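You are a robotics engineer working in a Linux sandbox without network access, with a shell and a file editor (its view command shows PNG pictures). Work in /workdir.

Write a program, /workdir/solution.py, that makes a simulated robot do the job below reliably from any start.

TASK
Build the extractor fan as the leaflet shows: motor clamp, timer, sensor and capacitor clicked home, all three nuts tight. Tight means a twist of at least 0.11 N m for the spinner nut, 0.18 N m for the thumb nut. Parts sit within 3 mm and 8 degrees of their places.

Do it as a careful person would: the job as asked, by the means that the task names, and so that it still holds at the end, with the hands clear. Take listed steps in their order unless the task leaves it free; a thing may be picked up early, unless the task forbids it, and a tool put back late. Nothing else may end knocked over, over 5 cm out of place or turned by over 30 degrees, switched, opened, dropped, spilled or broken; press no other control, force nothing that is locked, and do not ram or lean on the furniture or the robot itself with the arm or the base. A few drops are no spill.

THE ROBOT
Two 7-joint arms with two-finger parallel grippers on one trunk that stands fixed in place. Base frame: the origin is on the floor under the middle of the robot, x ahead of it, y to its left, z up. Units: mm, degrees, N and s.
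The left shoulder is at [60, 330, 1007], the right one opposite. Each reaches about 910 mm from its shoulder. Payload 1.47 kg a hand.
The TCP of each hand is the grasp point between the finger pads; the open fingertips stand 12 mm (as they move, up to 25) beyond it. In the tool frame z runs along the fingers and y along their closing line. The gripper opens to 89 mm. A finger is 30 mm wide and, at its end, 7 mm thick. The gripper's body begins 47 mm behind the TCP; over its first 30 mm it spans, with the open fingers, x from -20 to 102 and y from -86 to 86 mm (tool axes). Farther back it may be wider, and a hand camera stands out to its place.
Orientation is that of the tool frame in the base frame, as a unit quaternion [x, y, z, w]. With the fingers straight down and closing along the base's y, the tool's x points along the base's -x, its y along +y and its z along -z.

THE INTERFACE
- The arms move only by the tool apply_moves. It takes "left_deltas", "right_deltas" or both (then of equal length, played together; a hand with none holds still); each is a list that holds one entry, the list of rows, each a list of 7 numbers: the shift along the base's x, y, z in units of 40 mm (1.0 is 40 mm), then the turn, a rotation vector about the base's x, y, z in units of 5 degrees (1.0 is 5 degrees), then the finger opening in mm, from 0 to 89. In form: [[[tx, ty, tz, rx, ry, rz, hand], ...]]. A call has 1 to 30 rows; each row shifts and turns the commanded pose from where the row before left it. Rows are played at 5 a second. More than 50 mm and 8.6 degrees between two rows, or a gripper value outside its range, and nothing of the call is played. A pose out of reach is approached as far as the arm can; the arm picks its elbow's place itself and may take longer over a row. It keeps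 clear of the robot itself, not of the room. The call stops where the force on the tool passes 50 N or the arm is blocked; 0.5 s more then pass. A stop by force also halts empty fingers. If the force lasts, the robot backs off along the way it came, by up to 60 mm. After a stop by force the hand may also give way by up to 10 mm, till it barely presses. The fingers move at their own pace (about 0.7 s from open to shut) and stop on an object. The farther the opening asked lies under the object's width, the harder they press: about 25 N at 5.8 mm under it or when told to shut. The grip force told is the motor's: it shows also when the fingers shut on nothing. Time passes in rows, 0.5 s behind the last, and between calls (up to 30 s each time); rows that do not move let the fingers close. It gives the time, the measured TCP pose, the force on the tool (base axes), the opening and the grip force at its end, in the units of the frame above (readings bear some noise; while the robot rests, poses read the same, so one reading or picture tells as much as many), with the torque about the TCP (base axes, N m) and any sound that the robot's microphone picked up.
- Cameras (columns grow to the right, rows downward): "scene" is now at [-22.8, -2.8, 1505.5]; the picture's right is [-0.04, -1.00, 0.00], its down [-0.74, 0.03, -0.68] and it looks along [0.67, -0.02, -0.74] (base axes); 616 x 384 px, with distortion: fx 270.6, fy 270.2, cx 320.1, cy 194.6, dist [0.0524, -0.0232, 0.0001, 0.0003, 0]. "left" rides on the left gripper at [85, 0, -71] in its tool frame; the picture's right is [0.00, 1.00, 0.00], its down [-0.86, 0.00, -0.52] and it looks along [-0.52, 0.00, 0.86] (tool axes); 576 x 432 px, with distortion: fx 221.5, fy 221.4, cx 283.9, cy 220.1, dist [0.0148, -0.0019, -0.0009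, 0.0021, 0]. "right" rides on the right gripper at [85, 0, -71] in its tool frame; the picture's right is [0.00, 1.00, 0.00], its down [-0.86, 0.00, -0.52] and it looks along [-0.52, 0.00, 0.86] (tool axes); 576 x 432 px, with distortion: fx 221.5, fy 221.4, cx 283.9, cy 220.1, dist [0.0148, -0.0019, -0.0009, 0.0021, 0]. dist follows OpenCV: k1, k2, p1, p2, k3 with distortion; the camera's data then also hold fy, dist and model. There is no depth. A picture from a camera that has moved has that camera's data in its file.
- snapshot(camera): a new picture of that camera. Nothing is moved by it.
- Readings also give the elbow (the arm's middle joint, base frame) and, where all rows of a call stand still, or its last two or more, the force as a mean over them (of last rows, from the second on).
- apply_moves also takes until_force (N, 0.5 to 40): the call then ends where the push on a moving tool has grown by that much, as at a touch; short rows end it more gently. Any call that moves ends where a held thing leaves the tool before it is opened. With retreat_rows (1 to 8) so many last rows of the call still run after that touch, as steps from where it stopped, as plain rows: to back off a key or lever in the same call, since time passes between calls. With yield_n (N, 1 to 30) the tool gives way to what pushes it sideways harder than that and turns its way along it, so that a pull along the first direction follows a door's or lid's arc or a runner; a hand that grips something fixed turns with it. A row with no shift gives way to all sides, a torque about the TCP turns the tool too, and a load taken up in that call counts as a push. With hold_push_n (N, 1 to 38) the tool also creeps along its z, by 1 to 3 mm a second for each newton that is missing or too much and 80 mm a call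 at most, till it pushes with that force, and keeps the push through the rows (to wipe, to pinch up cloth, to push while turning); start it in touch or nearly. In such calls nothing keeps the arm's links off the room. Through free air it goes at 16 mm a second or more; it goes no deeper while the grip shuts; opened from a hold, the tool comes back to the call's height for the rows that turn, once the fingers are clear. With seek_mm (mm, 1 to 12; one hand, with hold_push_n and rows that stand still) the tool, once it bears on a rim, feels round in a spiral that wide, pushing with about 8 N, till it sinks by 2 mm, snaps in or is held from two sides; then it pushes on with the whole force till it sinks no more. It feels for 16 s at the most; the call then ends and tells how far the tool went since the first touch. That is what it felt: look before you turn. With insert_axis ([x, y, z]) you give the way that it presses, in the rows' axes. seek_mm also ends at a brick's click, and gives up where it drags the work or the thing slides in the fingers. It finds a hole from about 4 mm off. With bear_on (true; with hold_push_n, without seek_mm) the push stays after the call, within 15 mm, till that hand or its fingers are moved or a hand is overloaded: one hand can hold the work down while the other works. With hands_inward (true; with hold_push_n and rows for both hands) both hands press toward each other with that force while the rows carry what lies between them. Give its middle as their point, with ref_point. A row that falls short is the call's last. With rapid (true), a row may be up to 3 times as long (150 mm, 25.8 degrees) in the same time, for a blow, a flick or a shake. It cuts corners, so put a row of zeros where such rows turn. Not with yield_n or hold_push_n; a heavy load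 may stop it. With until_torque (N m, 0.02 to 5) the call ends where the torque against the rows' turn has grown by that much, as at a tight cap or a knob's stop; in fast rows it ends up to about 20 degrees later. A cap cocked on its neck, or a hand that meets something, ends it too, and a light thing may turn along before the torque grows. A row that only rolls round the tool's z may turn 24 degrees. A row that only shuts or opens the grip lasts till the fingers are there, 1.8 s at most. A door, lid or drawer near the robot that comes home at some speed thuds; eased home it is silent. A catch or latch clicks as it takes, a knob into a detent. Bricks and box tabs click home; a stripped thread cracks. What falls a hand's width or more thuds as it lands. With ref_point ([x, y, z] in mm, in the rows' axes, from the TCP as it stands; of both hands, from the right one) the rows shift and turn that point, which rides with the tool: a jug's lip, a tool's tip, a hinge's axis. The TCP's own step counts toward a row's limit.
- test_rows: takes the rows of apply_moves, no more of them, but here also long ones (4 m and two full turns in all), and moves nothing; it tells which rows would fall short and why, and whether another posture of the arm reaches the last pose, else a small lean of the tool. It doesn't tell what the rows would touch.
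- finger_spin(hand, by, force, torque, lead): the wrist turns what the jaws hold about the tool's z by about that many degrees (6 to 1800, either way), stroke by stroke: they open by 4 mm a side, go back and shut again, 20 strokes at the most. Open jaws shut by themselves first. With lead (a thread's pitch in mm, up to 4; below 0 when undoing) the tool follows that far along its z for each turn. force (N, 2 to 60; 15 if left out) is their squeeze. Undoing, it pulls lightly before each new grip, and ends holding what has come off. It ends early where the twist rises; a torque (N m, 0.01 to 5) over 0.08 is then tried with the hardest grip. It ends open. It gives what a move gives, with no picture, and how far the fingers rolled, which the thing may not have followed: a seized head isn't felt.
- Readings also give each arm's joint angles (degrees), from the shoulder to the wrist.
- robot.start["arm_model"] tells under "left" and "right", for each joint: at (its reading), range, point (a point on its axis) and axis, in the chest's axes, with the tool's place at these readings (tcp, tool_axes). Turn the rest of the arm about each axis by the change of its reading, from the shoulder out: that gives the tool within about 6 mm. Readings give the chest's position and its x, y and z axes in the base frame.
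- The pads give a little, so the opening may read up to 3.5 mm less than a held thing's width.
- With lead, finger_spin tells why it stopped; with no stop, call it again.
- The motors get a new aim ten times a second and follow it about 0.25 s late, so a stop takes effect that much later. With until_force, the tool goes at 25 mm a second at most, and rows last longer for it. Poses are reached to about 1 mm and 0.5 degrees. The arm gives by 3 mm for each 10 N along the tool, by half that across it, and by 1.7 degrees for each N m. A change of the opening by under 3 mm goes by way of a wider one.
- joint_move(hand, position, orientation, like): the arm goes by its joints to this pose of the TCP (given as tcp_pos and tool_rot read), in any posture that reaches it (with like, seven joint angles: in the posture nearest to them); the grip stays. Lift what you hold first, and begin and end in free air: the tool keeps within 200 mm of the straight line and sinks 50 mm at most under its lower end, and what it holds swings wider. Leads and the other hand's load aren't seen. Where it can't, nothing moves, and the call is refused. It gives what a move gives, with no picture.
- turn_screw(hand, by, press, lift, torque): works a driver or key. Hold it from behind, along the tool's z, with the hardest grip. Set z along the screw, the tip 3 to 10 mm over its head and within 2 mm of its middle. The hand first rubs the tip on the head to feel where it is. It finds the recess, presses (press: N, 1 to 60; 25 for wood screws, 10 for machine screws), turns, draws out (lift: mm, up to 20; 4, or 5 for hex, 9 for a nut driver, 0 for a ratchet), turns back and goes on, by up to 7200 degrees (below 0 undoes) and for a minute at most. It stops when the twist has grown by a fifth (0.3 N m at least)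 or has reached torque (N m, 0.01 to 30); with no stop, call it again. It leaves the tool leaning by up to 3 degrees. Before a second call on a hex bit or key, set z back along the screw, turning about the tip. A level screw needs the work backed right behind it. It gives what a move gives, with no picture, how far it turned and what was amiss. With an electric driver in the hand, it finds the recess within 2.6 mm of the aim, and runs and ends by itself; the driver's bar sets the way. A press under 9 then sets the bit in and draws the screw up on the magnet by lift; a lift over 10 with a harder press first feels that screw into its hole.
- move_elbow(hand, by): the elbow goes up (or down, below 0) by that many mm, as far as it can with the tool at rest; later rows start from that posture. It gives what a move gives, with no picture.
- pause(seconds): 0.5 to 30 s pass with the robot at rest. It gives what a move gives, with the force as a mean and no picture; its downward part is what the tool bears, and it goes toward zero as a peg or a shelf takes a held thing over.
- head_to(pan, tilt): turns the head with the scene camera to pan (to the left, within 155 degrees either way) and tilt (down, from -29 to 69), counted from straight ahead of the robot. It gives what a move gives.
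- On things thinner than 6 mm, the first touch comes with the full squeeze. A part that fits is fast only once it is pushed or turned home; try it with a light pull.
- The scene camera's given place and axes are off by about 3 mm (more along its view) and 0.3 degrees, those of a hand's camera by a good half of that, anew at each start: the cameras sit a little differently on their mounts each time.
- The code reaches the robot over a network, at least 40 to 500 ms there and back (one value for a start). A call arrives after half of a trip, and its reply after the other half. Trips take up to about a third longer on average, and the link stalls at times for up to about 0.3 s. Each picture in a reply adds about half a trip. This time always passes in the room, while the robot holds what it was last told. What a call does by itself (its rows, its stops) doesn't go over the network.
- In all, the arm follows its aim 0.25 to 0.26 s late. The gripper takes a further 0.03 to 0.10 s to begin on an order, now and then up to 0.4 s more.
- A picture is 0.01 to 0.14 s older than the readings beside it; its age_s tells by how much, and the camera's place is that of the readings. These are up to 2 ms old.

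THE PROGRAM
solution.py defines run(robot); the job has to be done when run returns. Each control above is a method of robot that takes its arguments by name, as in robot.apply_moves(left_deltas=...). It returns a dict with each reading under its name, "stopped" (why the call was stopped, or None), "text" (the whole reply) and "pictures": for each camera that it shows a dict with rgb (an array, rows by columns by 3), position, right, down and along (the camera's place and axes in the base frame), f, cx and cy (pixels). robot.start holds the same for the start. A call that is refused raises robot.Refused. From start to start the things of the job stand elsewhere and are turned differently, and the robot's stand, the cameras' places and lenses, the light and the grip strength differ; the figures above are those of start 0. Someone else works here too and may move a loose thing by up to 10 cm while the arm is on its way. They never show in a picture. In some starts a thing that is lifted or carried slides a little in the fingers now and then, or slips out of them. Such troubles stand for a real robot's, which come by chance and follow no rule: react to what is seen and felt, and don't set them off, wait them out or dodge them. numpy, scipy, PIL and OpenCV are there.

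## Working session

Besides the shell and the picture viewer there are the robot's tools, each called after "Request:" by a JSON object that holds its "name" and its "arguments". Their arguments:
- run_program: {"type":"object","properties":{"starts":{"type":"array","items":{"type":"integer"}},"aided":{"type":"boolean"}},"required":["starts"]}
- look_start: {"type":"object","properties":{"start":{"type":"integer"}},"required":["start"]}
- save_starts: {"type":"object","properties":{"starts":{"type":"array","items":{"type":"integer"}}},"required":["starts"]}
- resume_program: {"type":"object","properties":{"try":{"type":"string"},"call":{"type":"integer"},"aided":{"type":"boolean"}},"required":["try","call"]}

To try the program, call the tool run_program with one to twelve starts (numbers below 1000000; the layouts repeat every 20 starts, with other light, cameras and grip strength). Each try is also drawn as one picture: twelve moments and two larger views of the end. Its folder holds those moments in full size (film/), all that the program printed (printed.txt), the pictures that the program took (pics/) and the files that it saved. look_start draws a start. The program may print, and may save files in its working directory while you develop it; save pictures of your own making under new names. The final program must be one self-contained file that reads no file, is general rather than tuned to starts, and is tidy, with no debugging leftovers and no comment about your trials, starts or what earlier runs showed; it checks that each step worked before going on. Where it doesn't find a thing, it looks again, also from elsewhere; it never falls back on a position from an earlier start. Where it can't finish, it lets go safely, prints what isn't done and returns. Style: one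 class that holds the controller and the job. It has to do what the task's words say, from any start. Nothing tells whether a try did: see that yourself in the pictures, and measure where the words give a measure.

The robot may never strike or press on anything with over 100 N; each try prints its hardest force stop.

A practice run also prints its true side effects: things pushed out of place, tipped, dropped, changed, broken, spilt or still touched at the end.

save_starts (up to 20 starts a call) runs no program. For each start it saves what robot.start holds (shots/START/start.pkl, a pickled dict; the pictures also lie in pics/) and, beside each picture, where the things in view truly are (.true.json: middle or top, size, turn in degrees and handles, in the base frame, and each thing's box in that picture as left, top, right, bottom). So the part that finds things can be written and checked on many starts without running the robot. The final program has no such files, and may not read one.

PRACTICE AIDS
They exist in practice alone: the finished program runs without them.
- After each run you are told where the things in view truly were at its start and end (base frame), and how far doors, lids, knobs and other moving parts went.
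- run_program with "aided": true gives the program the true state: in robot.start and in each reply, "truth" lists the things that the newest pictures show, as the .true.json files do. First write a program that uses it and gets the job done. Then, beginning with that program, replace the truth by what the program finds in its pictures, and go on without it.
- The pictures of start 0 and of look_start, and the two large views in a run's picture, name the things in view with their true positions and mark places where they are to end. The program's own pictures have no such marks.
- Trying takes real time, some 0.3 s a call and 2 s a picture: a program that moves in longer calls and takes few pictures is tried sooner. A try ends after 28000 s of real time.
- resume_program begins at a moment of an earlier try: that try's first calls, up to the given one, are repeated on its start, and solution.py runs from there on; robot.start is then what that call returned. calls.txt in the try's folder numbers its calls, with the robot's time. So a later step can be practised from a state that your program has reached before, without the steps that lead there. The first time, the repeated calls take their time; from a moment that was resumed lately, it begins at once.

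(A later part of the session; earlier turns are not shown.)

```bash
cd /workdir/dev; cat src/3_vision.py
```

```text
# ---------------------------------------------------------------- pictures

CELL = 2.5
MAP_X, MAP_Y = np.arange(250, 1150, CELL), np.arange(-900, 900, CELL)


def camera_pose(picture):
    frame = pose(picture["position"])
    frame[:3, :3] = Rotation.from_matrix(np.c_[picture["right"], picture["down"], picture["along"]]).as_matrix()
    return frame


def pixels(view, points):
    """Where points show in a view; those far out of its field go off the picture."""
    local, lens = carried(inv(view.camera), points), view.lens
    x, y = np.moveaxis(np.clip(local[..., :2] / np.maximum(local[..., 2:], 1), -2, 2), -1, 0)
    k1, k2, p1, p2, k3 = lens["dist"]
    r = x * x + y * y
    gain = 1 + np.polyval((k3, k2, k1, 0), np.minimum(r, 3))
    return np.stack([lens["f"] * (x * gain + 2 * p1 * x * y + p2 * (r + 2 * x * x)) + lens["cx"],
                     lens["fy"] * (y * gain + 2 * p2 * x * y + p1 * (r + 2 * y * y)) + lens["cy"]], -1)


def sampled(image, spots, method=cv2.INTER_LINEAR):
    """The image at a table of pixel positions, and zero off the picture."""
    return cv2.remap(image, spots.astype(np.float32), None, method)


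def make_view(picture, camera, hands):
    """A picture ready for use; `hands` holds the pose and the blocks of each hand that may show."""
    image = cv2.GaussianBlur(picture["rgb"].astype(np.float32), (0, 0), 0.6)
    view = SimpleNamespace(lens=picture, camera=camera, eye=camera[:3, 3], image=image, map=None)
    clear = np.ones(image.shape[:2], np.uint8)
    for tool, blocks in hands:
        if norm(tool[:3, 3] - view.eye) < 130:
            clear[int(picture["cy"] + 0.7 * picture["fy"]):] = 0
        for low, high in blocks:
            points = carried(tool, np.array(list(product(*zip(low, high)))))
            if carried(inv(camera), points)[:, 2].min() > 10:
                cv2.fillConvexPoly(clear, cv2.convexHull(pixels(view, points).round().astype(np.int32)), 0)
    view.clear = cv2.erode(clear, np.ones((7, 7), np.uint8), borderValue=0)
    return view


def tints(colours, table):
    """Colours as two hues and a brightness, all zero for the table's own colour."""
    ratio = np.log((colours + 4) / (table + 4))
    tint = np.stack([3 * (ratio[..., 0] - ratio[..., 1]), 3 * (ratio[..., 2] - ratio[..., 1]), ratio.mean(-1)], -1)
    return (tint / np.sqrt(1 + (tint * tint).sum(-1, keepdims=True) / 2)).astype(np.float32)


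def map_points(height, rows=slice(None), columns=slice(None)):
    x, y = np.meshgrid(MAP_X[rows], MAP_Y[columns], indexing="ij")
    return np.stack([x, y, np.full_like(x, height)], -1)


def lay_on_table(view, height):
    """Gives the view its map: the tints that it shows on the table's plane, and where it sees it."""
    spots = pixels(view, map_points(height))
    blur = max(0.3, 0.4 * CELL * view.lens["f"] / (view.eye[2] - height))
    colours = sampled(cv2.GaussianBlur(view.image, (0, 0), blur), spots)
    view.seen = sampled(view.clear, spots, cv2.INTER_NEAREST) > 0
    hue = tints(colours, TABLE)
    greenish = view.seen & (abs(hue[..., 0] + hue[..., 1]) < 0.55) & (norm(hue, axis=2) < 0.75)
    view.table = np.median(colours[greenish], 0) if greenish.sum() > 200 else TABLE
    view.map = tints(colours, view.table)
    view.bare = view.seen & (norm(view.map[..., :2], axis=2) < 0.25) & (abs(view.map[..., 2]) < 0.33)


def table_outline(views):
    """The map's cells that lie on the table top."""
    bare = np.any([view.bare for view in views], 0) & np.all([view.bare | ~view.seen for view in views], 0)
    top = cv2.morphologyEx(bare.astype(np.uint8), cv2.MORPH_OPEN, np.ones((15, 15)))
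    if not top.any():
        raise RuntimeError("the table is not in sight")
    return cv2.fillConvexPoly(top, cv2.convexHull(cv2.findNonZero(top)), 1) > 0


def table_prism(cells, height):
    """A slab a little smaller than the table top."""
    hull = cv2.convexHull(cv2.findNonZero(cv2.erode(cells.astype(np.uint8), np.ones((13, 13)))), clockwise=True)
    columns, rows = cv2.approxPolyDP(hull, 2, True)[:, 0].T
    return Prism(tuple(TABLE), np.c_[MAP_X[rows], MAP_Y[columns]], height - 1, height)


def shadow_window(prisms, eye, height, margin):
    """The rows and columns of the map that prisms cover for an eye."""
    points = np.vstack([corners(prism) for prism in prisms])
    share = (eye[2] - height) / np.maximum(eye[2] - points[:, 2:], 0.4 * (eye[2] - height))
    cells = (eye[:2] + (points[:, :2] - eye[:2]) * share - (MAP_X[0], MAP_Y[0])) / CELL
    low, high = (np.clip(ends, 0, (len(MAP_X), len(MAP_Y))).astype(int)
                 for ends in (cells.min(0) - margin, cells.max(0) + margin + 1))
    return slice(low[0], high[0]), slice(low[1], high[1])


def surfaces(prisms, eye, rays):
    """The colours that rays meet, and the light on them: sides get less than tops."""
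    _, index, on_end = cast(prisms, eye, rays)
    colours = np.array([prism.colour for prism in prisms] + [TABLE])[index]
    return colours, np.where((index >= 0) & ~on_end, 0.7, 1)[:, None]


def drawn(prisms, eye, height, window):
    """The tints that prisms would give in a window of the map, and which cells they cover."""
    points = map_points(height, *window)
    colours = np.multiply(*surfaces(prisms, eye, points.reshape(-1, 3) - eye)).reshape(points.shape)
    return tints(cv2.GaussianBlur(colours, (0, 0), 0.7), TABLE), (colours != TABLE).any(2)


def covered(prisms, view, height):
    """The cells of the map that prisms cover in a view, with a border."""
    cells, window = np.zeros(view.seen.shape, np.uint8), shadow_window(prisms, view.eye, height, 1)
    if cells[window].size:
        cells[window] = drawn(prisms, view.eye, height, window)[1]
    return cv2.dilate(cells, np.ones((5, 5))) > 0


def share_seen(prisms, view, usable, height):
    cells = covered(prisms, view, height)
    return (cells & usable).sum() / max(1, cells.sum())


def likeness(prisms, views, free, height, reach):
    """How like the maps the prisms look, from 0 to 1, when shifted by up to `reach` cells."""
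    def slid(image, patch):
        return cv2.matchTemplate(image.astype(np.float32), patch.astype(np.float32), cv2.TM_CCORR)

    alike, total, full = np.zeros((2 * reach + 1,) * 2), 1e-6, 0
    border = 3 + int(np.ptp(corners(prisms[0]), axis=0).max() / 30)
    for view, usable in zip(views, free):
        window = rows, columns = shadow_window(prisms, view.eye, height, border + 1)
        if not usable[window].any():
            continue
        patch, body = drawn(prisms, view.eye, height, window)
        near = cv2.dilate(body.astype(np.uint8), np.ones((2 * border + 1,) * 2))
        around = rows.start - reach, rows.stop + reach, columns.start - reach, columns.stop + reach
        seen = cut(usable, *around)
        shown, energy = cut(view.map, *around) * seen[..., None], (patch * patch).sum(2)
        weight = 1 / norm(view.eye - prisms[0].at[:3, 3])
        alike = alike + weight * 2 * slid(shown, patch)
        total = total + weight * (slid((shown * shown).sum(2), near) + slid(seen, energy))
        full = max(full, weight * 2 * energy.sum())
    return alike / np.maximum(total, 0.6 * full)


def cut(image, top, bottom, left, right):
    """A window of an image, filled with zeros where it lies beyond it."""
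    window = np.zeros((bottom - top, right - left, *image.shape[2:]), image.dtype)
    inner = image[max(top, 0):bottom, max(left, 0):right]
    window[max(-top, 0):, max(-left, 0):][:inner.shape[0], :inner.shape[1]] = inner
    return window


def likely_places(kind, views, free, height, count):
    """The places where the maps have the most of a thing's main colours."""
    wanted = tints(0.85 * np.array([prism.colour for prism in kind.prisms[:2]]), TABLE)
    alike, seen = 0, 0.3
    for view, usable in zip(views, free):
        match = 2 * view.map @ wanted.T / ((view.map ** 2).sum(2, keepdims=True) + (wanted ** 2).sum(1))
        alike, seen = alike + np.maximum(match.max(2), 0) ** 2 * usable, seen + usable
    size = min(kind.radius, 100) / CELL
    score, places = cv2.GaussianBlur(alike / seen, (0, 0), 0.6 * size), []
    for _ in range(count):
        row, column = np.unravel_index(score.argmax(), score.shape)
        places.append((MAP_X[row], MAP_Y[column], height))
        cv2.circle(score, (int(column), int(row)), int(size + 10), -1, -1)
    return places


def best_match(prisms, guesses, views, free, height, reach):
    """The best likeness, and its pose, near any of the guessed poses."""
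    best = (-1, None)
    for guess in guesses:
        score = likeness(placed(prisms, guess), views, free, height, reach)
        row, column = np.unravel_index(score.argmax(), score.shape)
        if score[row, column] > best[0]:
            best = score[row, column], pose(((row - reach) * CELL, (column - reach) * CELL, 0)) @ guess
    return best


def detect(prisms, kind, views, free, height, places):
    """The best likeness of a thing, and its pose, in any turn near any of the places."""
    step = 15 if kind.radius > 40 else 22.5
    yaws = np.arange(0, kind.period, step) - kind.period // 2 // step * step
    guesses = [pose(place, yaw) for place in places for yaw in yaws]
    score, found = best_match(prisms, guesses, views, free, height, int((30 + kind.radius / 3) / CELL))
    for spread in (step, step / 2, step / 4, step / 8):
        turns = (0,) if kind.period == ROUND else (0, -spread, spread)
        score, found = best_match(prisms, [found @ pose(yaw=yaw) for yaw in turns], views, free, height, 8)
    return score, found


def edge_normals(view, lines):
    """Where points on edges show, and the picture's directions across those edges."""
    spots = pixels(view, lines[:, :3])
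    ways = pixels(view, lines[:, :3] + 0.1 * lines[:, 3:6]) - spots
    return spots, ways[:, ::-1] * (-1, 1) / (norm(ways, axis=1)[:, None] + 1e-12)


def visible_edges(view, prisms, others):
    """The points where prisms should stand out in a view, with the change of colour across them."""
    spacing = 2.5 * norm(view.eye - prisms[0].at[:3, 3]) / view.lens["f"]
    lines = np.vstack([contour(prism, view.eye, spacing) for prism in prisms])
    lines = lines[sampled(view.clear, pixels(view, lines[None, :, :3]), cv2.INTER_NEAREST)[0] > 0]
    scene, rays = prisms + others, lines[:, :3] - view.eye
    lines = lines[cast(scene, view.eye, rays)[0] > 1 - 0.4 / norm(rays, axis=1)]
    rays = lines[:, :3] - view.eye
    aside = np.cross(rays, lines[:, 3:])
    aside *= 0.8 / view.lens["f"] * norm(rays, axis=1)[:, None] / (norm(aside, axis=1)[:, None] + 1e-12)
    ahead, behind = (surfaces(scene, view.eye, rays + way * aside) for way in (1, -1))
    change = np.multiply(*ahead) - np.multiply(*behind)
    # Creases count only on the matt white plastic; on the glossy parts highlights shift them.
    keep = (abs(change) > 10).any(1) & ((ahead[0] != behind[0]).any(1) | (ahead[0] == WHITE).all(1))
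    return np.c_[lines, aside][keep], change[keep]


def edge_offsets(view, spots, normals, change, radius):
    """How far along the normals the picture's edges lie, and how strong they are."""
    steps = np.arange(-radius - 1, radius + 1.01, 0.25)
    line, aside = spots[:, None] + steps[:, None] * normals[:, None], normals[:, None, ::-1] * (1, -1)
    profile = sum(sampled(view.image, line + shift * aside, cv2.INTER_CUBIC) for shift in (-0.7, 0, 0.7)) / 3
    slope, steps = profile[:, 4:] - profile[:, :-4], steps[2:-2]
    signed = (slope * (change / norm(change, axis=1)[:, None])[:, None]).sum(2)
    slope = np.where(abs(change.mean(1))[:, None] > 25, signed, norm(slope, axis=2))
    before, here, after = slope[:, :-2], slope[:, 1:-1], slope[:, 2:]
    merit = np.where((here >= before) & (here > after), here * np.exp(-(steps[1:-1] / radius) ** 2), 0)
    best = np.arange(len(spots)), merit.argmax(1)
    bend = np.minimum(before[best] - 2 * here[best] + after[best], -1e-6)
    offsets = steps[1:-1][best[1]] + 0.25 * np.clip(0.5 * (before[best] - after[best]) / bend, -1, 1)
    return offsets, np.where(merit[best] > 0, here[best], 0)


def align(views, edges, frame, spread, radii):
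    """The motion that lays edges on those in the views, and the share of them that agree.

    edges(view, motion) gives points, directions and ways across, with the change of colour that
    way. spread tells how uncertain the shifts and turns are, in the axes of the frame.
    """
    def motion(amounts):
        return frame @ pose(amounts[:3], turn=amounts[3:]) @ inv(frame)

    spread, amounts, agreement = np.array(spread, float), np.zeros(6), 0
    for radius in radii:
        now, rows = motion(amounts), []
        nudges = [motion(amounts + 0.01 * step) @ inv(now) for step in np.diag(spread)]
        for view in views:
            lines, change = edges(view, now)
            if len(lines):
                spots, normals = edge_normals(view, lines)
                normals *= np.sign(((pixels(view, lines[:, :3] + 0.1 * lines[:, 6:]) - spots) * normals).sum(1))[:, None]
                slopes = [((pixels(view, carried(nudge, lines[:, :3])) - spots) * normals).sum(1) / 0.01
                          for nudge in nudges]
                rows.append(np.column_stack([*slopes, *edge_offsets(view, spots, normals, change, radius)]))
        if sum(map(len, rows)) < 8:
            return now, 0
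        rows = np.vstack(rows)
        slopes, offsets, strength = rows[:, :6], rows[:, 6], rows[:, 7]
        weights = trust = np.clip((strength - 2) / 8, 0, 1)
        for _ in range(6):
            step = np.linalg.solve(slopes.T @ (slopes * weights[:, None]) + np.eye(6),
                                   slopes.T @ (offsets * weights) - amounts / np.maximum(spread, 1e-9))
            misfit = offsets - slopes @ step
            weights = trust / (1 + (4 * misfit / radius) ** 2)
        amounts += step * spread
        agreement = np.mean((abs(misfit) < 0.8) & (strength > 3))
    return motion(amounts), agreement


def gains(view, colours, scene, points):
    """How much better than the known scene each colour explains what shows at a table of points."""
    def misfit(colour):
        return np.min([((shown - tints(light * np.array(colour), TABLE)) ** 2).sum(2)
                       for light in (0.5, 0.7, 1, 1.3)], 0)

    spots = pixels(view, points)
    shown, clear = tints(sampled(view.image, spots), view.table), sampled(view.clear, spots, cv2.INTER_NEAREST)
    index = cast(scene, view.eye, points.reshape(-1, 3) - view.eye)[1].reshape(clear.shape)
    known = misfit(np.array([prism.colour for prism in scene])[index])
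    return np.array([clear * (index >= 0) * (known - other) / (known + other + 0.1) for other in map(misfit, colours)])


def stray_places(kind, views, scene, cells, floor):
    """The places over cells of the map, at any height, with the most of a part's colour unexplained."""
    rows, columns = (slice(found.min(), found.max() + 1, 2) for found in np.nonzero(cells))
    points = np.array([map_points(floor + height, rows, columns) for height in range(12, 110, 16)])
    votes = [sum(np.maximum(gains(view, [kind.prisms[0].colour], scene, layer)[0], -0.3) for view in views)
             for layer in points]
    score = np.array([cv2.GaussianBlur(vote, (0, 0), kind.radius / 4 / CELL) for vote in votes])
    score[:, ~cells[rows, columns]] = -np.inf
    while True:
        place = points[np.unravel_index(score.argmax(), score.shape)]
        score[norm((points - place)[..., :2], axis=3) < kind.radius + 40] = -np.inf
        yield place


def any_attitude(kind, views, scene, place):
    """The pose near a place, in any attitude, in which a part best explains the views."""
    def merit(frame):
        prisms, total = placed(kind.prisms, frame @ centred), 0
        for eye, rays, limit, gain in clues:
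            depth, index, _ = cast(prisms, eye, rays)
            front = np.flatnonzero(depth < limit)
            total += gain[index[front], front].sum()
        return total

    def improved(score, frame, size):
        for step in chance.normal(0, size, (10, 6)) * (chance.random((10, 6)) < 0.6):
            other = pose(frame[:3, 3] + 6 * step[:3], turn=20 * step[3:]) @ pose(-frame[:3, 3]) @ frame
            score, frame = max((score, frame), (merit(other), other), key=lambda pair: pair[0])
        return score, frame

    centred, chance, clues = pose(-middle_of(kind)), np.random.default_rng(0), []
    steps = np.linspace(-1, 1, 40) * (norm(np.vstack([corners(prism) for prism in placed(kind.prisms, centred)]),
                                           axis=1).max() + 12)
    for view in views:
        points = place + steps[:, None] * view.camera[:3, 0] + steps[:, None, None] * view.camera[:3, 1]
        rays = points.reshape(-1, 3) - view.eye
        gain = gains(view, [prism.colour for prism in kind.prisms], scene, points)
        clues.append((view.eye, rays, cast(scene, view.eye, rays)[0], gain.reshape(len(gain), -1)))
    frames = [pose(place, yaw) @ pose(turn=turn) for yaw in range(0, 360, 45)
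              for turn in ((0, 0, 0), (90, 0, 0), (0, 90, 0), (180, 0, 0))]
    best = [(merit(frame), frame) for frame in frames]
    for count, size in ((32, 1), (20, 0.8), (12, 0.6), (8, 0.5), (6, 0.4), (4, 0.3), (3, 0.2), (2, 0.15), (2, 0.1)):
        best = sorted((improved(*pair, size) for pair in best[:count]), key=lambda pair: -pair[0])
    return best[0][1] @ centred


def mark_contrast(mark, views, scene, frame):
    """How well a part's mark shows where it would be in a pose; a little if it cannot be seen."""
    height, way, length, shade = mark
    stripes = carried(frame, np.array([[(x, y, height) for x in np.linspace(-length, length, 12)]
                                       for y in (0, -7.5, 7.5)]))
    contrasts = []
    for view in views:
        spots, ray = pixels(view, stripes), stripes.mean((0, 1)) - view.eye
        if (-way * frame[:3, 2] @ ray > 0.35 * norm(ray) and cast(scene, view.eye, ray[None])[0] > 1
                and sampled(view.clear, spots, cv2.INTER_NEAREST).all()):
            middle, *flanks = shade * np.log(sampled(view.image, spots).mean((1, 2)) + 4)
            contrasts.append(middle - max(flanks))
    return np.clip(max(contrasts, default=0.08), 0, 0.25)
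```

```bash
cd /workdir/dev; sed -n 1,420p src/4_builder.py
```

```text
# ---------------------------------------------------------------- the controller and the job

TABLE_HEIGHT, TRAVEL_HEIGHT = 740, 120
PARKED = {"left": tool_pose((400, 680, 1020), 225), "right": tool_pose((400, -680, 1020), 135)}
EASY_POSTURE = [-46, 12, 0, 108, 0, 60, 0]
LOOKOUTS = [(("left", 595, 260), ("right", 595, -330)), (("left", 500, 80), ("right", 520, -520)),
            (("left", 600, 450), ("right", 620, -130))]
SEAT_LEANS, TABLE_LEANS = (0, 8, 16), (0, 8, 16, 24, 32, 40, 48)
FEELING = [(0, 0), (0, 0), (1.2, 0), (-1.2, 0), (0, 1.2), (0, -1.2), (2.4, 0), (-2.4, 0)]

# One move of a thing: by which hand, held how (the tool in the thing's frame), and to which pose.
Plan = namedtuple("Plan", "name hand pinch grasp goal")


class FanBuilder:
    """Drives the robot and builds the fan. A step that goes wrong raises RuntimeError."""

    def __init__(self, robot):
        self.robot, self.readings = robot, robot.start
        self.opening = dict.fromkeys(SHOULDERS, 89)
        self.bias = {hand: (np.zeros(3), np.eye(3)) for hand in SHOULDERS}
        self.mount = {}          # each hand's camera in its tool frame
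        self.level = {}          # what is to be added to the heights that this camera tells
        self.away = set(SHOULDERS)  # the hands that are not parked
        self.cramped = set()     # the arms that fell short of a pose
        self.table = None        # the cells of the map that lie on the table
        self.loose = {}          # the poses of what stands on the table
        self.fitted = {}         # the poses in the housing of what sits in it
        self.fallen = set()      # the parts that may lie anywhere, in any attitude
        self.held = None         # the plan of what is in a hand
        self.in_hand = None      # its pose in the tool frame
        self.snaps = self.pops = 0  # how often a catch was heard to take, and to let go
        self.tight = set()
        self.done = []

    # ------------------------------------------------------------ moving

    def command(self, control, **arguments):
        self.readings = getattr(self.robot, control)(**arguments)
        heard = str(self.readings.get("heard"))
        self.snaps, self.pops = self.snaps + heard.count("snap"), self.pops + heard.count("pop")

    def reading(self, hand):
        frame = pose(self.readings[hand + "_tcp_pos"])
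        frame[:3, :3] = Rotation.from_quat(self.readings[hand + "_tool_rot"]).as_matrix()
        return frame

    def tool(self, hand):
        """The tool's pose in the frame in which its camera measures."""
        frame, (shift, turn) = self.reading(hand), self.bias[hand]
        frame[:3, 3] += shift
        frame[:3, :3] = turn @ frame[:3, :3]
        return frame

    def play(self, hand, poses, **options):
        """Leads the tool through the poses, and tells whether a touch stopped it."""
        poses = [self.tool(hand), *poses]
        rows = [[*map(float, (b[:3, 3] - a[:3, 3]) / 40), *map(float, turn_between(a, b) / 5), self.opening[hand]]
                for a, b in zip(poses, poses[1:])]
        for first in range(0, len(rows), 30):
            self.command("apply_moves", **{hand + "_deltas": [rows[first:first + 30]]}, **options)
            if self.held and self.readings[self.held.hand + "_opening"] < self.held.pinch.width * 0.85 - 2:
                name, self.held, self.in_hand = self.held.name, None, None
                self.fallen |= {name} & set(PARTS)
                raise RuntimeError(f"the {name} slipped out of the fingers")
            if any("out of reach" in key for key in self.readings):
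                self.cramped.add(hand)
                raise RuntimeError(f"the {hand} arm fell short")
            if self.readings["stopped"]:
                if "until_force" not in options:
                    raise RuntimeError(f"the {hand} arm was stopped: {self.readings['stopped']}")
                return True
        return False

    def line(self, hand, start, goal, step):
        """Poses from start to goal, turning the way round that the last joint allows."""
        yaws = [bearing(hand, end[:3, 3]) + roll(hand, end) for end in (start, goal)]
        joint = self.readings[hand + "_joint angles"][6] * (1 if hand == "left" else -1)
        if norm(turn_between(start, self.tool(hand))) < 5:
            yaws[0] += 360 * round((180 + joint - roll(hand, start)) / 360)
        if norm(turn_between(start, goal)) < 5:
            yaws[1] = yaws[0] + wrapped(yaws[1] - yaws[0])
        leans = [pose(yaw=-heading(end)) @ end for end in (start, goal)]
        shift, lean = goal[:3, 3] - start[:3, 3], turn_between(*leans)
        count = int(max(norm(shift) / step, (abs(yaws[1] - yaws[0]) + norm(lean)) / 8)) + 1
        leans[0][:3, 3] = 0
        return [pose(start[:3, 3] + share * shift, yaws[0] + share * (yaws[1] - yaws[0]))
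                @ pose(turn=share * lean) @ leans[0] for share in np.arange(1, count + 1) / count]

    def holds(self, hand):
        return self.held is not None and self.held.hand == hand

    def bulk(self, hand):
        """Points on a hand and its load, in the tool frame."""
        load = placed(KINDS[self.held.name].prisms, self.in_hand) if self.holds(hand) else []
        return np.vstack([hand_surface(self.opening[hand])] + [contour(prism, np.zeros(3), 15)[:, :3] for prism in load])

    def route(self, hand, start, goal, step=40):
        """A line, drawn towards the shoulder wherever it is out of reach or near the leaflet."""
        points, poses = self.bulk(hand), [start]
        leaflet = self.prisms(LEAFLET) if LEAFLET in self.loose else []
        for tool in self.line(hand, start, goal, step):
            back = pose(yaw=bearing(hand, tool[:3, 3]))[:3, 0] * -4
            for _ in range(100):
                if stretch(hand, tool) < FULL_STRETCH and all(
                        distances(prism, carried(tool, points)).min() > 8 for prism in leaflet):
                    break
                tool = pose(back) @ tool
            jump = tool[:3, 3] - poses[-1][:3, 3]
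            count = int(norm(jump) / (1.15 * step)) + 1
            poses += [pose(-jump * left / count) @ tool for left in reversed(range(count))]
        return poses[1:]

    def move(self, hand, goal, step=40, **options):
        poses = self.route(hand, self.tool(hand), goal, step)
        return self.play(hand, poses + poses[-1:], **options)

    def above(self, hand, tool):
        """The pose straight over this one in which the hand and its load pass over everything."""
        bottom = carried(tool, np.vstack([hand_surface(0), self.bulk(hand)]))[:, 2].min()
        extra = sum(0.8 * PARTS[name].radius for name in self.fallen if not self.held)
        return raised(tool, max(0, TABLE_HEIGHT + TRAVEL_HEIGHT + extra - bottom))

    def rise(self, hand):
        tool = self.tool(hand)
        top = self.above(hand, tool)
        if top[2, 3] > tool[2, 3] + 5:
            self.move(hand, top, 25)

    def travel(self, hand, goal):
        """Takes a hand to the place over a goal, once the other hand is out of the way."""
        for other in self.away - {hand}:
            self.park(other)
        if hand in self.cramped or abs(self.readings[hand + "_joint angles"][2]) > 100:
            self.park(hand)
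        self.away.add(hand)
        self.rise(hand)
        if not self.holds(hand):
            self.opening[hand] = 89
        self.move(hand, self.above(hand, goal))

    def park(self, hand):
        """Takes a hand aside, and its arm back into an easy posture."""
        place = PARKED[hand]
        try:
            self.rise(hand)
            self.move(hand, place)
        except RuntimeError as mishap:
            if "fell short" not in str(mishap) or self.tool(hand)[2, 3] < TABLE_HEIGHT + TRAVEL_HEIGHT + 20:
                raise
        if abs(np.subtract(self.readings[hand + "_joint angles"], EASY_POSTURE)).max() > 40:
            self.command("joint_move", hand=hand, position=place[:3, 3].tolist(), like=EASY_POSTURE,
                         orientation=Rotation.from_matrix(place[:3, :3]).as_quat().tolist())
        self.cramped.discard(hand)
        self.away.discard(hand)

    def withdraw(self):
        for hand in sorted(self.away):
            self.park(hand)

    def settle(self, hand, goal, point):
        """Comes down in steps that work off the arm's slack, till `point` in the tool is over the goal."""
        for step, height in enumerate((4, 2.5, 1, 0)):
            tool = self.tool(hand)
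            shift = (raised(goal, height) - tool @ point)[:3, 3]
            if step and norm(shift[:2]) < 0.6:
                return
            aim = pose(shift) @ tool if step else raised(goal, height) @ inv(point)
            self.play(hand, self.line(hand, tool, aim, 15) + [aim])

    def lower(self, hand, depth, force, step=3):
        """Goes straight down, and tells whether a touch stopped the hand."""
        tool = self.tool(hand)
        return self.play(hand, self.line(hand, tool, raised(tool, -depth), step), until_force=force)

    def grip(self, hand, opening):
        self.opening[hand] = min(89, round(opening))
        self.play(hand, [self.tool(hand)] * 2)
        return self.readings[hand + "_opening"]

    # ------------------------------------------------------------ seeing

    def prisms(self, name):
        """The prisms of a thing on the table; the housing comes with what sits in it."""
        return placed(self.model(name), self.loose[name])

    def model(self, name):
        inner = self.fitted.items() if name == HOUSING else ()
        return KINDS[name].prisms + [prism for part, seat in inner for prism in placed(PARTS[part].prisms, seat)]

    def load(self):
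        if self.held is None:
            return []
        return placed(KINDS[self.held.name].prisms, self.tool(self.held.hand) @ self.in_hand)

    def surroundings(self, position, reach, without=None):
        """The prisms of the things on the table near a position."""
        return [prism for name, frame in self.loose.items()
                if name != without and norm(frame[:2, 3] - position[:2]) < reach + KINDS[name].radius
                for prism in self.prisms(name)]

    def look(self, hand):
        """A view from a hand's camera; the first one also finds that camera's true place."""
        picture = self.robot.snapshot(camera=hand)["pictures"][hand]
        tool, reading = raised(camera_pose(picture), self.level.get(hand, 0)) @ inv(CAMERA_MOUNT), self.reading(hand)
        self.bias[hand] = tool[:3, 3] - reading[:3, 3], tool[:3, :3] @ reading[:3, :3].T
        opening = self.readings[hand + "_opening"]
        if hand not in self.mount:
            def edges(_, motion):
                lines = pad_edges(opening).reshape(-1, 3, 3) @ tool[:3, :3].T
                lines[:, 0] = carried(motion, lines[:, 0] + tool[:3, 3])
                return lines.reshape(-1, 9), np.full((len(lines), 3), 50.0)

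            motion, agreement = align([make_view(picture, tool @ CAMERA_MOUNT, [])], edges, tool,
                                      (3, 3, 3, 0, 0, 0), (8, 6, 3, 2, 1.5, 1.5))
            if agreement > 0.6:
                self.mount[hand] = inv(motion @ tool) @ tool @ CAMERA_MOUNT
        return make_view(picture, tool @ self.mount.get(hand, CAMERA_MOUNT), [(tool, finger_blocks(opening))])

    def measure(self, views, prisms, guess, spread, others, frame=None, radii=(8, 5, 3, 2, 1.5)):
        """The pose near the guess at which prisms fit the views' edges, and the share that fits."""
        motion, agreement = align(views, lambda view, moved: visible_edges(view, placed(prisms, moved @ guess), others),
                                  guess if frame is None else frame, spread, radii)
        return motion @ guess, agreement

    def refine(self, name, views, shift=4, lift=0):
        """Measures a thing on the table anew, and tells whether it is about where it was."""
        kind, guess = KINDS[name], self.loose[name]
        others = self.surroundings(guess[:3, 3], kind.radius + 60, name) + self.load()
        others += self.prisms(name)[len(kind.prisms):]
        spread = (shift, shift, lift, 0, 0, 0 if kind.period == ROUND else 60 * shift / kind.radius)
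        found, agreement = self.measure(views, kind.prisms, guess, spread, others, upright(guess, guess[2, 3]))
        if agreement > 0.4:
            self.loose[name] = found
        return agreement > 0.4

    def review(self, views, focus=None):
        """Checks that the things in sight are where they were, and seeks those that are not."""
        for view in views:
            lay_on_table(view, TABLE_HEIGHT)
        if self.table is None:
            self.table = table_outline(views)
        free = [view.seen & self.table for view in views]

        def strike_out(prisms):
            for view, usable in zip(views, free):
                usable &= ~covered(prisms, view, TABLE_HEIGHT)

        if self.load():
            strike_out(self.load())
        names = [name for name in sorted(KINDS, key=lambda name: -KINDS[name].radius)
                 if name not in {*self.fitted, *self.fallen, self.held and self.held.name}]
        for name in [name for name in names if name in self.loose]:
            if max(share_seen(self.prisms(name), *pair, TABLE_HEIGHT) for pair in zip(views, free)) > 0.6:
                score, found = best_match(self.model(name), [self.loose[name]], views, free, TABLE_HEIGHT, 4)
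                if name == focus != HOUSING and score > 0.4:
                    score, found = detect(self.model(name), KINDS[name], views, free, TABLE_HEIGHT, [found[:3, 3]])
                if name == focus and score > 0.55:
                    self.loose[name] = found
                if score <= 0.55 and not self.refine(name, views[-2:]):
                    del self.loose[name]
                    continue
            strike_out(self.prisms(name))
        for name in [name for name in names if name not in self.loose]:
            kind = KINDS[name]
            places = likely_places(kind, views, free, TABLE_HEIGHT, 2 if kind.radius > 100 else 3 if kind.radius > 40 else 7)
            score, found = detect(self.model(name), kind, views, free, TABLE_HEIGHT, places)
            if score > 0.6:
                self.loose[name] = found
                self.refine(name, views[-2:])
                strike_out(self.prisms(name))

    def overviews(self):
        """Yields views of the whole table, each time from other places."""
        self.withdraw()
        self.command("head_to", pan=0, tilt=47)
        picture = self.robot.snapshot(camera="scene")["pictures"]["scene"]
        scene = make_view(picture, camera_pose(picture),
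                          [(self.tool(hand), finger_blocks(89) + BODY_BLOCKS) for hand in SHOULDERS])
        for lookouts in LOOKOUTS:
            views = [scene]
            for hand, x, y in lookouts:
                self.travel(hand, tool_pose((x, y, TABLE_HEIGHT + 330), 180, 25))
                views.append(self.look(hand))
            self.review(views)
            yield views

    def survey(self, wanted):
        """Looks over the table till the wanted things are found."""
        if not (set(wanted) <= set(self.loose) or any(set(wanted) <= set(self.loose) for _ in self.overviews())):
            raise RuntimeError("not found: " + ", ".join(name for name in wanted if name not in self.loose))

    def scene(self, place, reach):
        """The table top and the known things near a place."""
        return [table_prism(self.table, TABLE_HEIGHT)] + self.surroundings(place, reach)

    def inspect(self, name, place, expected):
        """Looks at a place from four sides, and tells whether a part lies there in any attitude."""
        kind, views = PARTS[name], []
        hand = min(SHOULDERS, key=lambda hand: norm(SHOULDERS[hand] - place))
        if hand not in self.level:
            self.find_level(hand)
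        for turn in (45, 135, 225, 315):
            self.travel(hand, tool_pose(place, bearing(hand, place) + turn) @ pose((50, 0, -30)))
            views.append(self.look(hand))
            lay_on_table(views[-1], TABLE_HEIGHT)
        if norm(self.loose[HOUSING][:3, 3] - place) < 200:
            self.refine(HOUSING, views)
        scene, cells = self.scene(place, 200), norm((map_points(0) - place)[..., :2], axis=2) < 60
        found = any_attitude(kind, views, scene, next(stray_places(kind, views, scene, cells, TABLE_HEIGHT)))
        middle, fits = pose(middle_of(kind)), []
        for turn in (0, 180, 90, -90):
            guess = found @ middle @ pose(turn=(0, turn, 0)) @ inv(middle)
            frame, agreement = self.measure(views, kind.prisms, guess, (2, 2, 2, 6, 6, 6 * (kind.period != ROUND)),
                                            scene, guess @ middle, (3, 2, 1.5, 1.5))
            mark = mark_contrast(MARKS[name], views, scene, frame) if name in MARKS else 0
            fits.append((agreement + 2 * mark + 0.04 * frame[:3, 2] @ expected[:3, 2], agreement, frame))
        _, agreement, frame = max(fits, key=lambda fit: fit[0])
        if agreement > 0.4:
            self.loose[name] = frame @ pose(yaw=np.degrees(np.arctan2(frame[2, 1], frame[2, 0])) * (kind.period == ROUND))
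        return agreement > 0.4

    def seek(self, name):
        """Finds a fallen part: where it was last laid, or else wherever its colour shows."""
        kind, expected = PARTS[name], self.loose.pop(name, None)
        if expected is not None and self.inspect(name, carried(expected, middle_of(kind)), expected):
            return
        for views in self.overviews():
            places = stray_places(kind, views, self.scene(np.zeros(3), np.inf), self.table, TABLE_HEIGHT)
            if any(self.inspect(name, place, np.eye(4)) for place in islice(places, 2)):
                return
        raise RuntimeError(f"the fallen {name} was not found")

    # ------------------------------------------------------------ planning

    def strain(self, hand, tool, opening, obstacles):
        """How awkward a pose of the tool is; endless if it is out of reach or meets something."""
        reach, turn = stretch(hand, raised(tool, 35)), abs(roll(hand, tool) - 180)
        points, gap = carried(tool, hand_surface(min(89, round(opening)))), 12
        if (not 230 < reach < FULL_STRETCH - 3 or turn > (145 if tilt(tool) > 128 else 45)
                or points[:, 2].min() < TABLE_HEIGHT):
            return np.inf
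        for prism, low, high in obstacles:
            near = points[((points > low) & (points < high)).all(1)]
            if len(near):
                gap = min(gap, distances(prism, near).min() - (10 if high[2] > TABLE_HEIGHT + 200 else 0))
        return np.inf if gap < 2 else max(0, reach - 600) / 40 + turn / 360 + (12 - gap) ** 2 / 100

    def obstacles(self, place, name=None):
        """The prisms near a place, with boxes round them; of a thing to be held there, only the housing counts."""
        return boxed(self.surroundings(place[:3, 3], 300, name) + placed(self.model(name) if name == HOUSING else [], place))

    def plan(self, name, start, goal, period, leans):
        """The easiest way to take a thing from start to goal, or to the goal turned by periods."""
        here, there = self.obstacles(start, name), self.obstacles(goal, name)
        least, best = np.inf, None
        for lean, hand, pinch in product(leans, SHOULDERS, KINDS[name].pinches):
            if lean / 16 >= least:
                break
            grasps = {way: grasp_pose(pinch, way, lean) for way in pinch.directions}
            taking = {way: self.strain(hand, start @ grasp, pinch.width + 18, here) for way, grasp in grasps.items()}
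            if min(taking.values()) >= least:
                continue
            giving = {way: self.strain(hand, goal @ grasp, pinch.width + 10, there) for way, grasp in grasps.items()}
            for first, last in product(grasps, grasps):
                cost = lean / 16 + taking[first] + giving[last]
                if (last - first) % period == 0 and cost < least:
                    least, best = cost, Plan(name, hand, pinch, grasps[first], goal @ pose(yaw=last - first))
        return best

    def seat(self, name):
        return self.loose[HOUSING] @ pose(PARTS[name].seat)

    def plan_to_seat(self, name, start):
        return self.plan(name, start, self.seat(name), PARTS[name].period, SEAT_LEANS)

    def free_spots(self, name, start, keep_clear=()):
        """Empty places on the table for a part, the handiest for both its next moves first."""
        radius = PARTS[name].radius
        margin = cv2.distanceTransform(np.pad(self.table, 1).astype(np.uint8), cv2.DIST_L2, 3)[1:-1, 1:-1] * CELL
        spots = map_points(TABLE_HEIGHT)[::8, ::8][margin[::8, ::8] > radius + 35]
        things = [prism for other in self.loose if other != name for prism in self.prisms(other)]
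        gap = np.min([distances(prism, spots + (0, 0, 3)) for prism in things + list(keep_clear)], 0) - radius
        cost = np.maximum(0, 60 - gap) / 20 + norm(spots - start[:3, 3], axis=1) / 400
        for end in (start, self.seat(name)):
            shoulder = min(SHOULDERS.values(), key=lambda shoulder: norm(shoulder - end[:3, 3]))
            cost += np.maximum(0, norm((spots - shoulder)[:, :2], axis=1) - 650) / 40
        cost[gap < 12] = np.inf
        while np.isfinite(cost.min()):
            spot = spots[cost.argmin()]
            cost[norm(spots - spot, axis=1) < 45] = np.inf
            yield pose(spot)

    def plan_relay(self, name, keep_clear=(), onward=True):
        """A move to an empty place, from which the part can go on to its seat."""
        start = self.loose[name]
        for spot in islice(self.free_spots(name, start, keep_clear), 12):
            plan = self.plan(name, start, spot, ROUND, TABLE_LEANS)
            if plan and (not onward or self.plan_to_seat(name, plan.goal)):
                return plan
        return None

    def resting_places(self, name, hand, grasp, opening, attitude):
        """Yields poses on empty places of the table in which a hand can leave a part in an attitude."""
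        kind = PARTS[name]
        rest = pose(-carried(attitude, middle_of(kind))) @ attitude
        rest = raised(rest, -lowest(kind.prisms, rest))
        start = self.loose.get(name, self.tool(hand))
        for spot in islice(self.free_spots(name, upright(start, TABLE_HEIGHT)), 40):
            obstacles = self.obstacles(spot, name)
            yaw = bearing(hand, spot[:3, 3]) + 180 - heading(rest @ grasp)
            strain, turn = min((self.strain(hand, spot @ pose(yaw=yaw + turn) @ rest @ grasp, opening, obstacles), turn)
                               for turn in range(-120, 121, 20))
            if strain < 1.2:
                yield spot @ pose(yaw=yaw + turn) @ rest

    def plan_righting(self, name):
        """A move that stands a fallen part up on the table, or else lays it on its side there."""
        kind, start, ways = PARTS[name], self.loose[name], []
        obstacles, floor = self.obstacles(start, name), lowest(kind.prisms, start)
```

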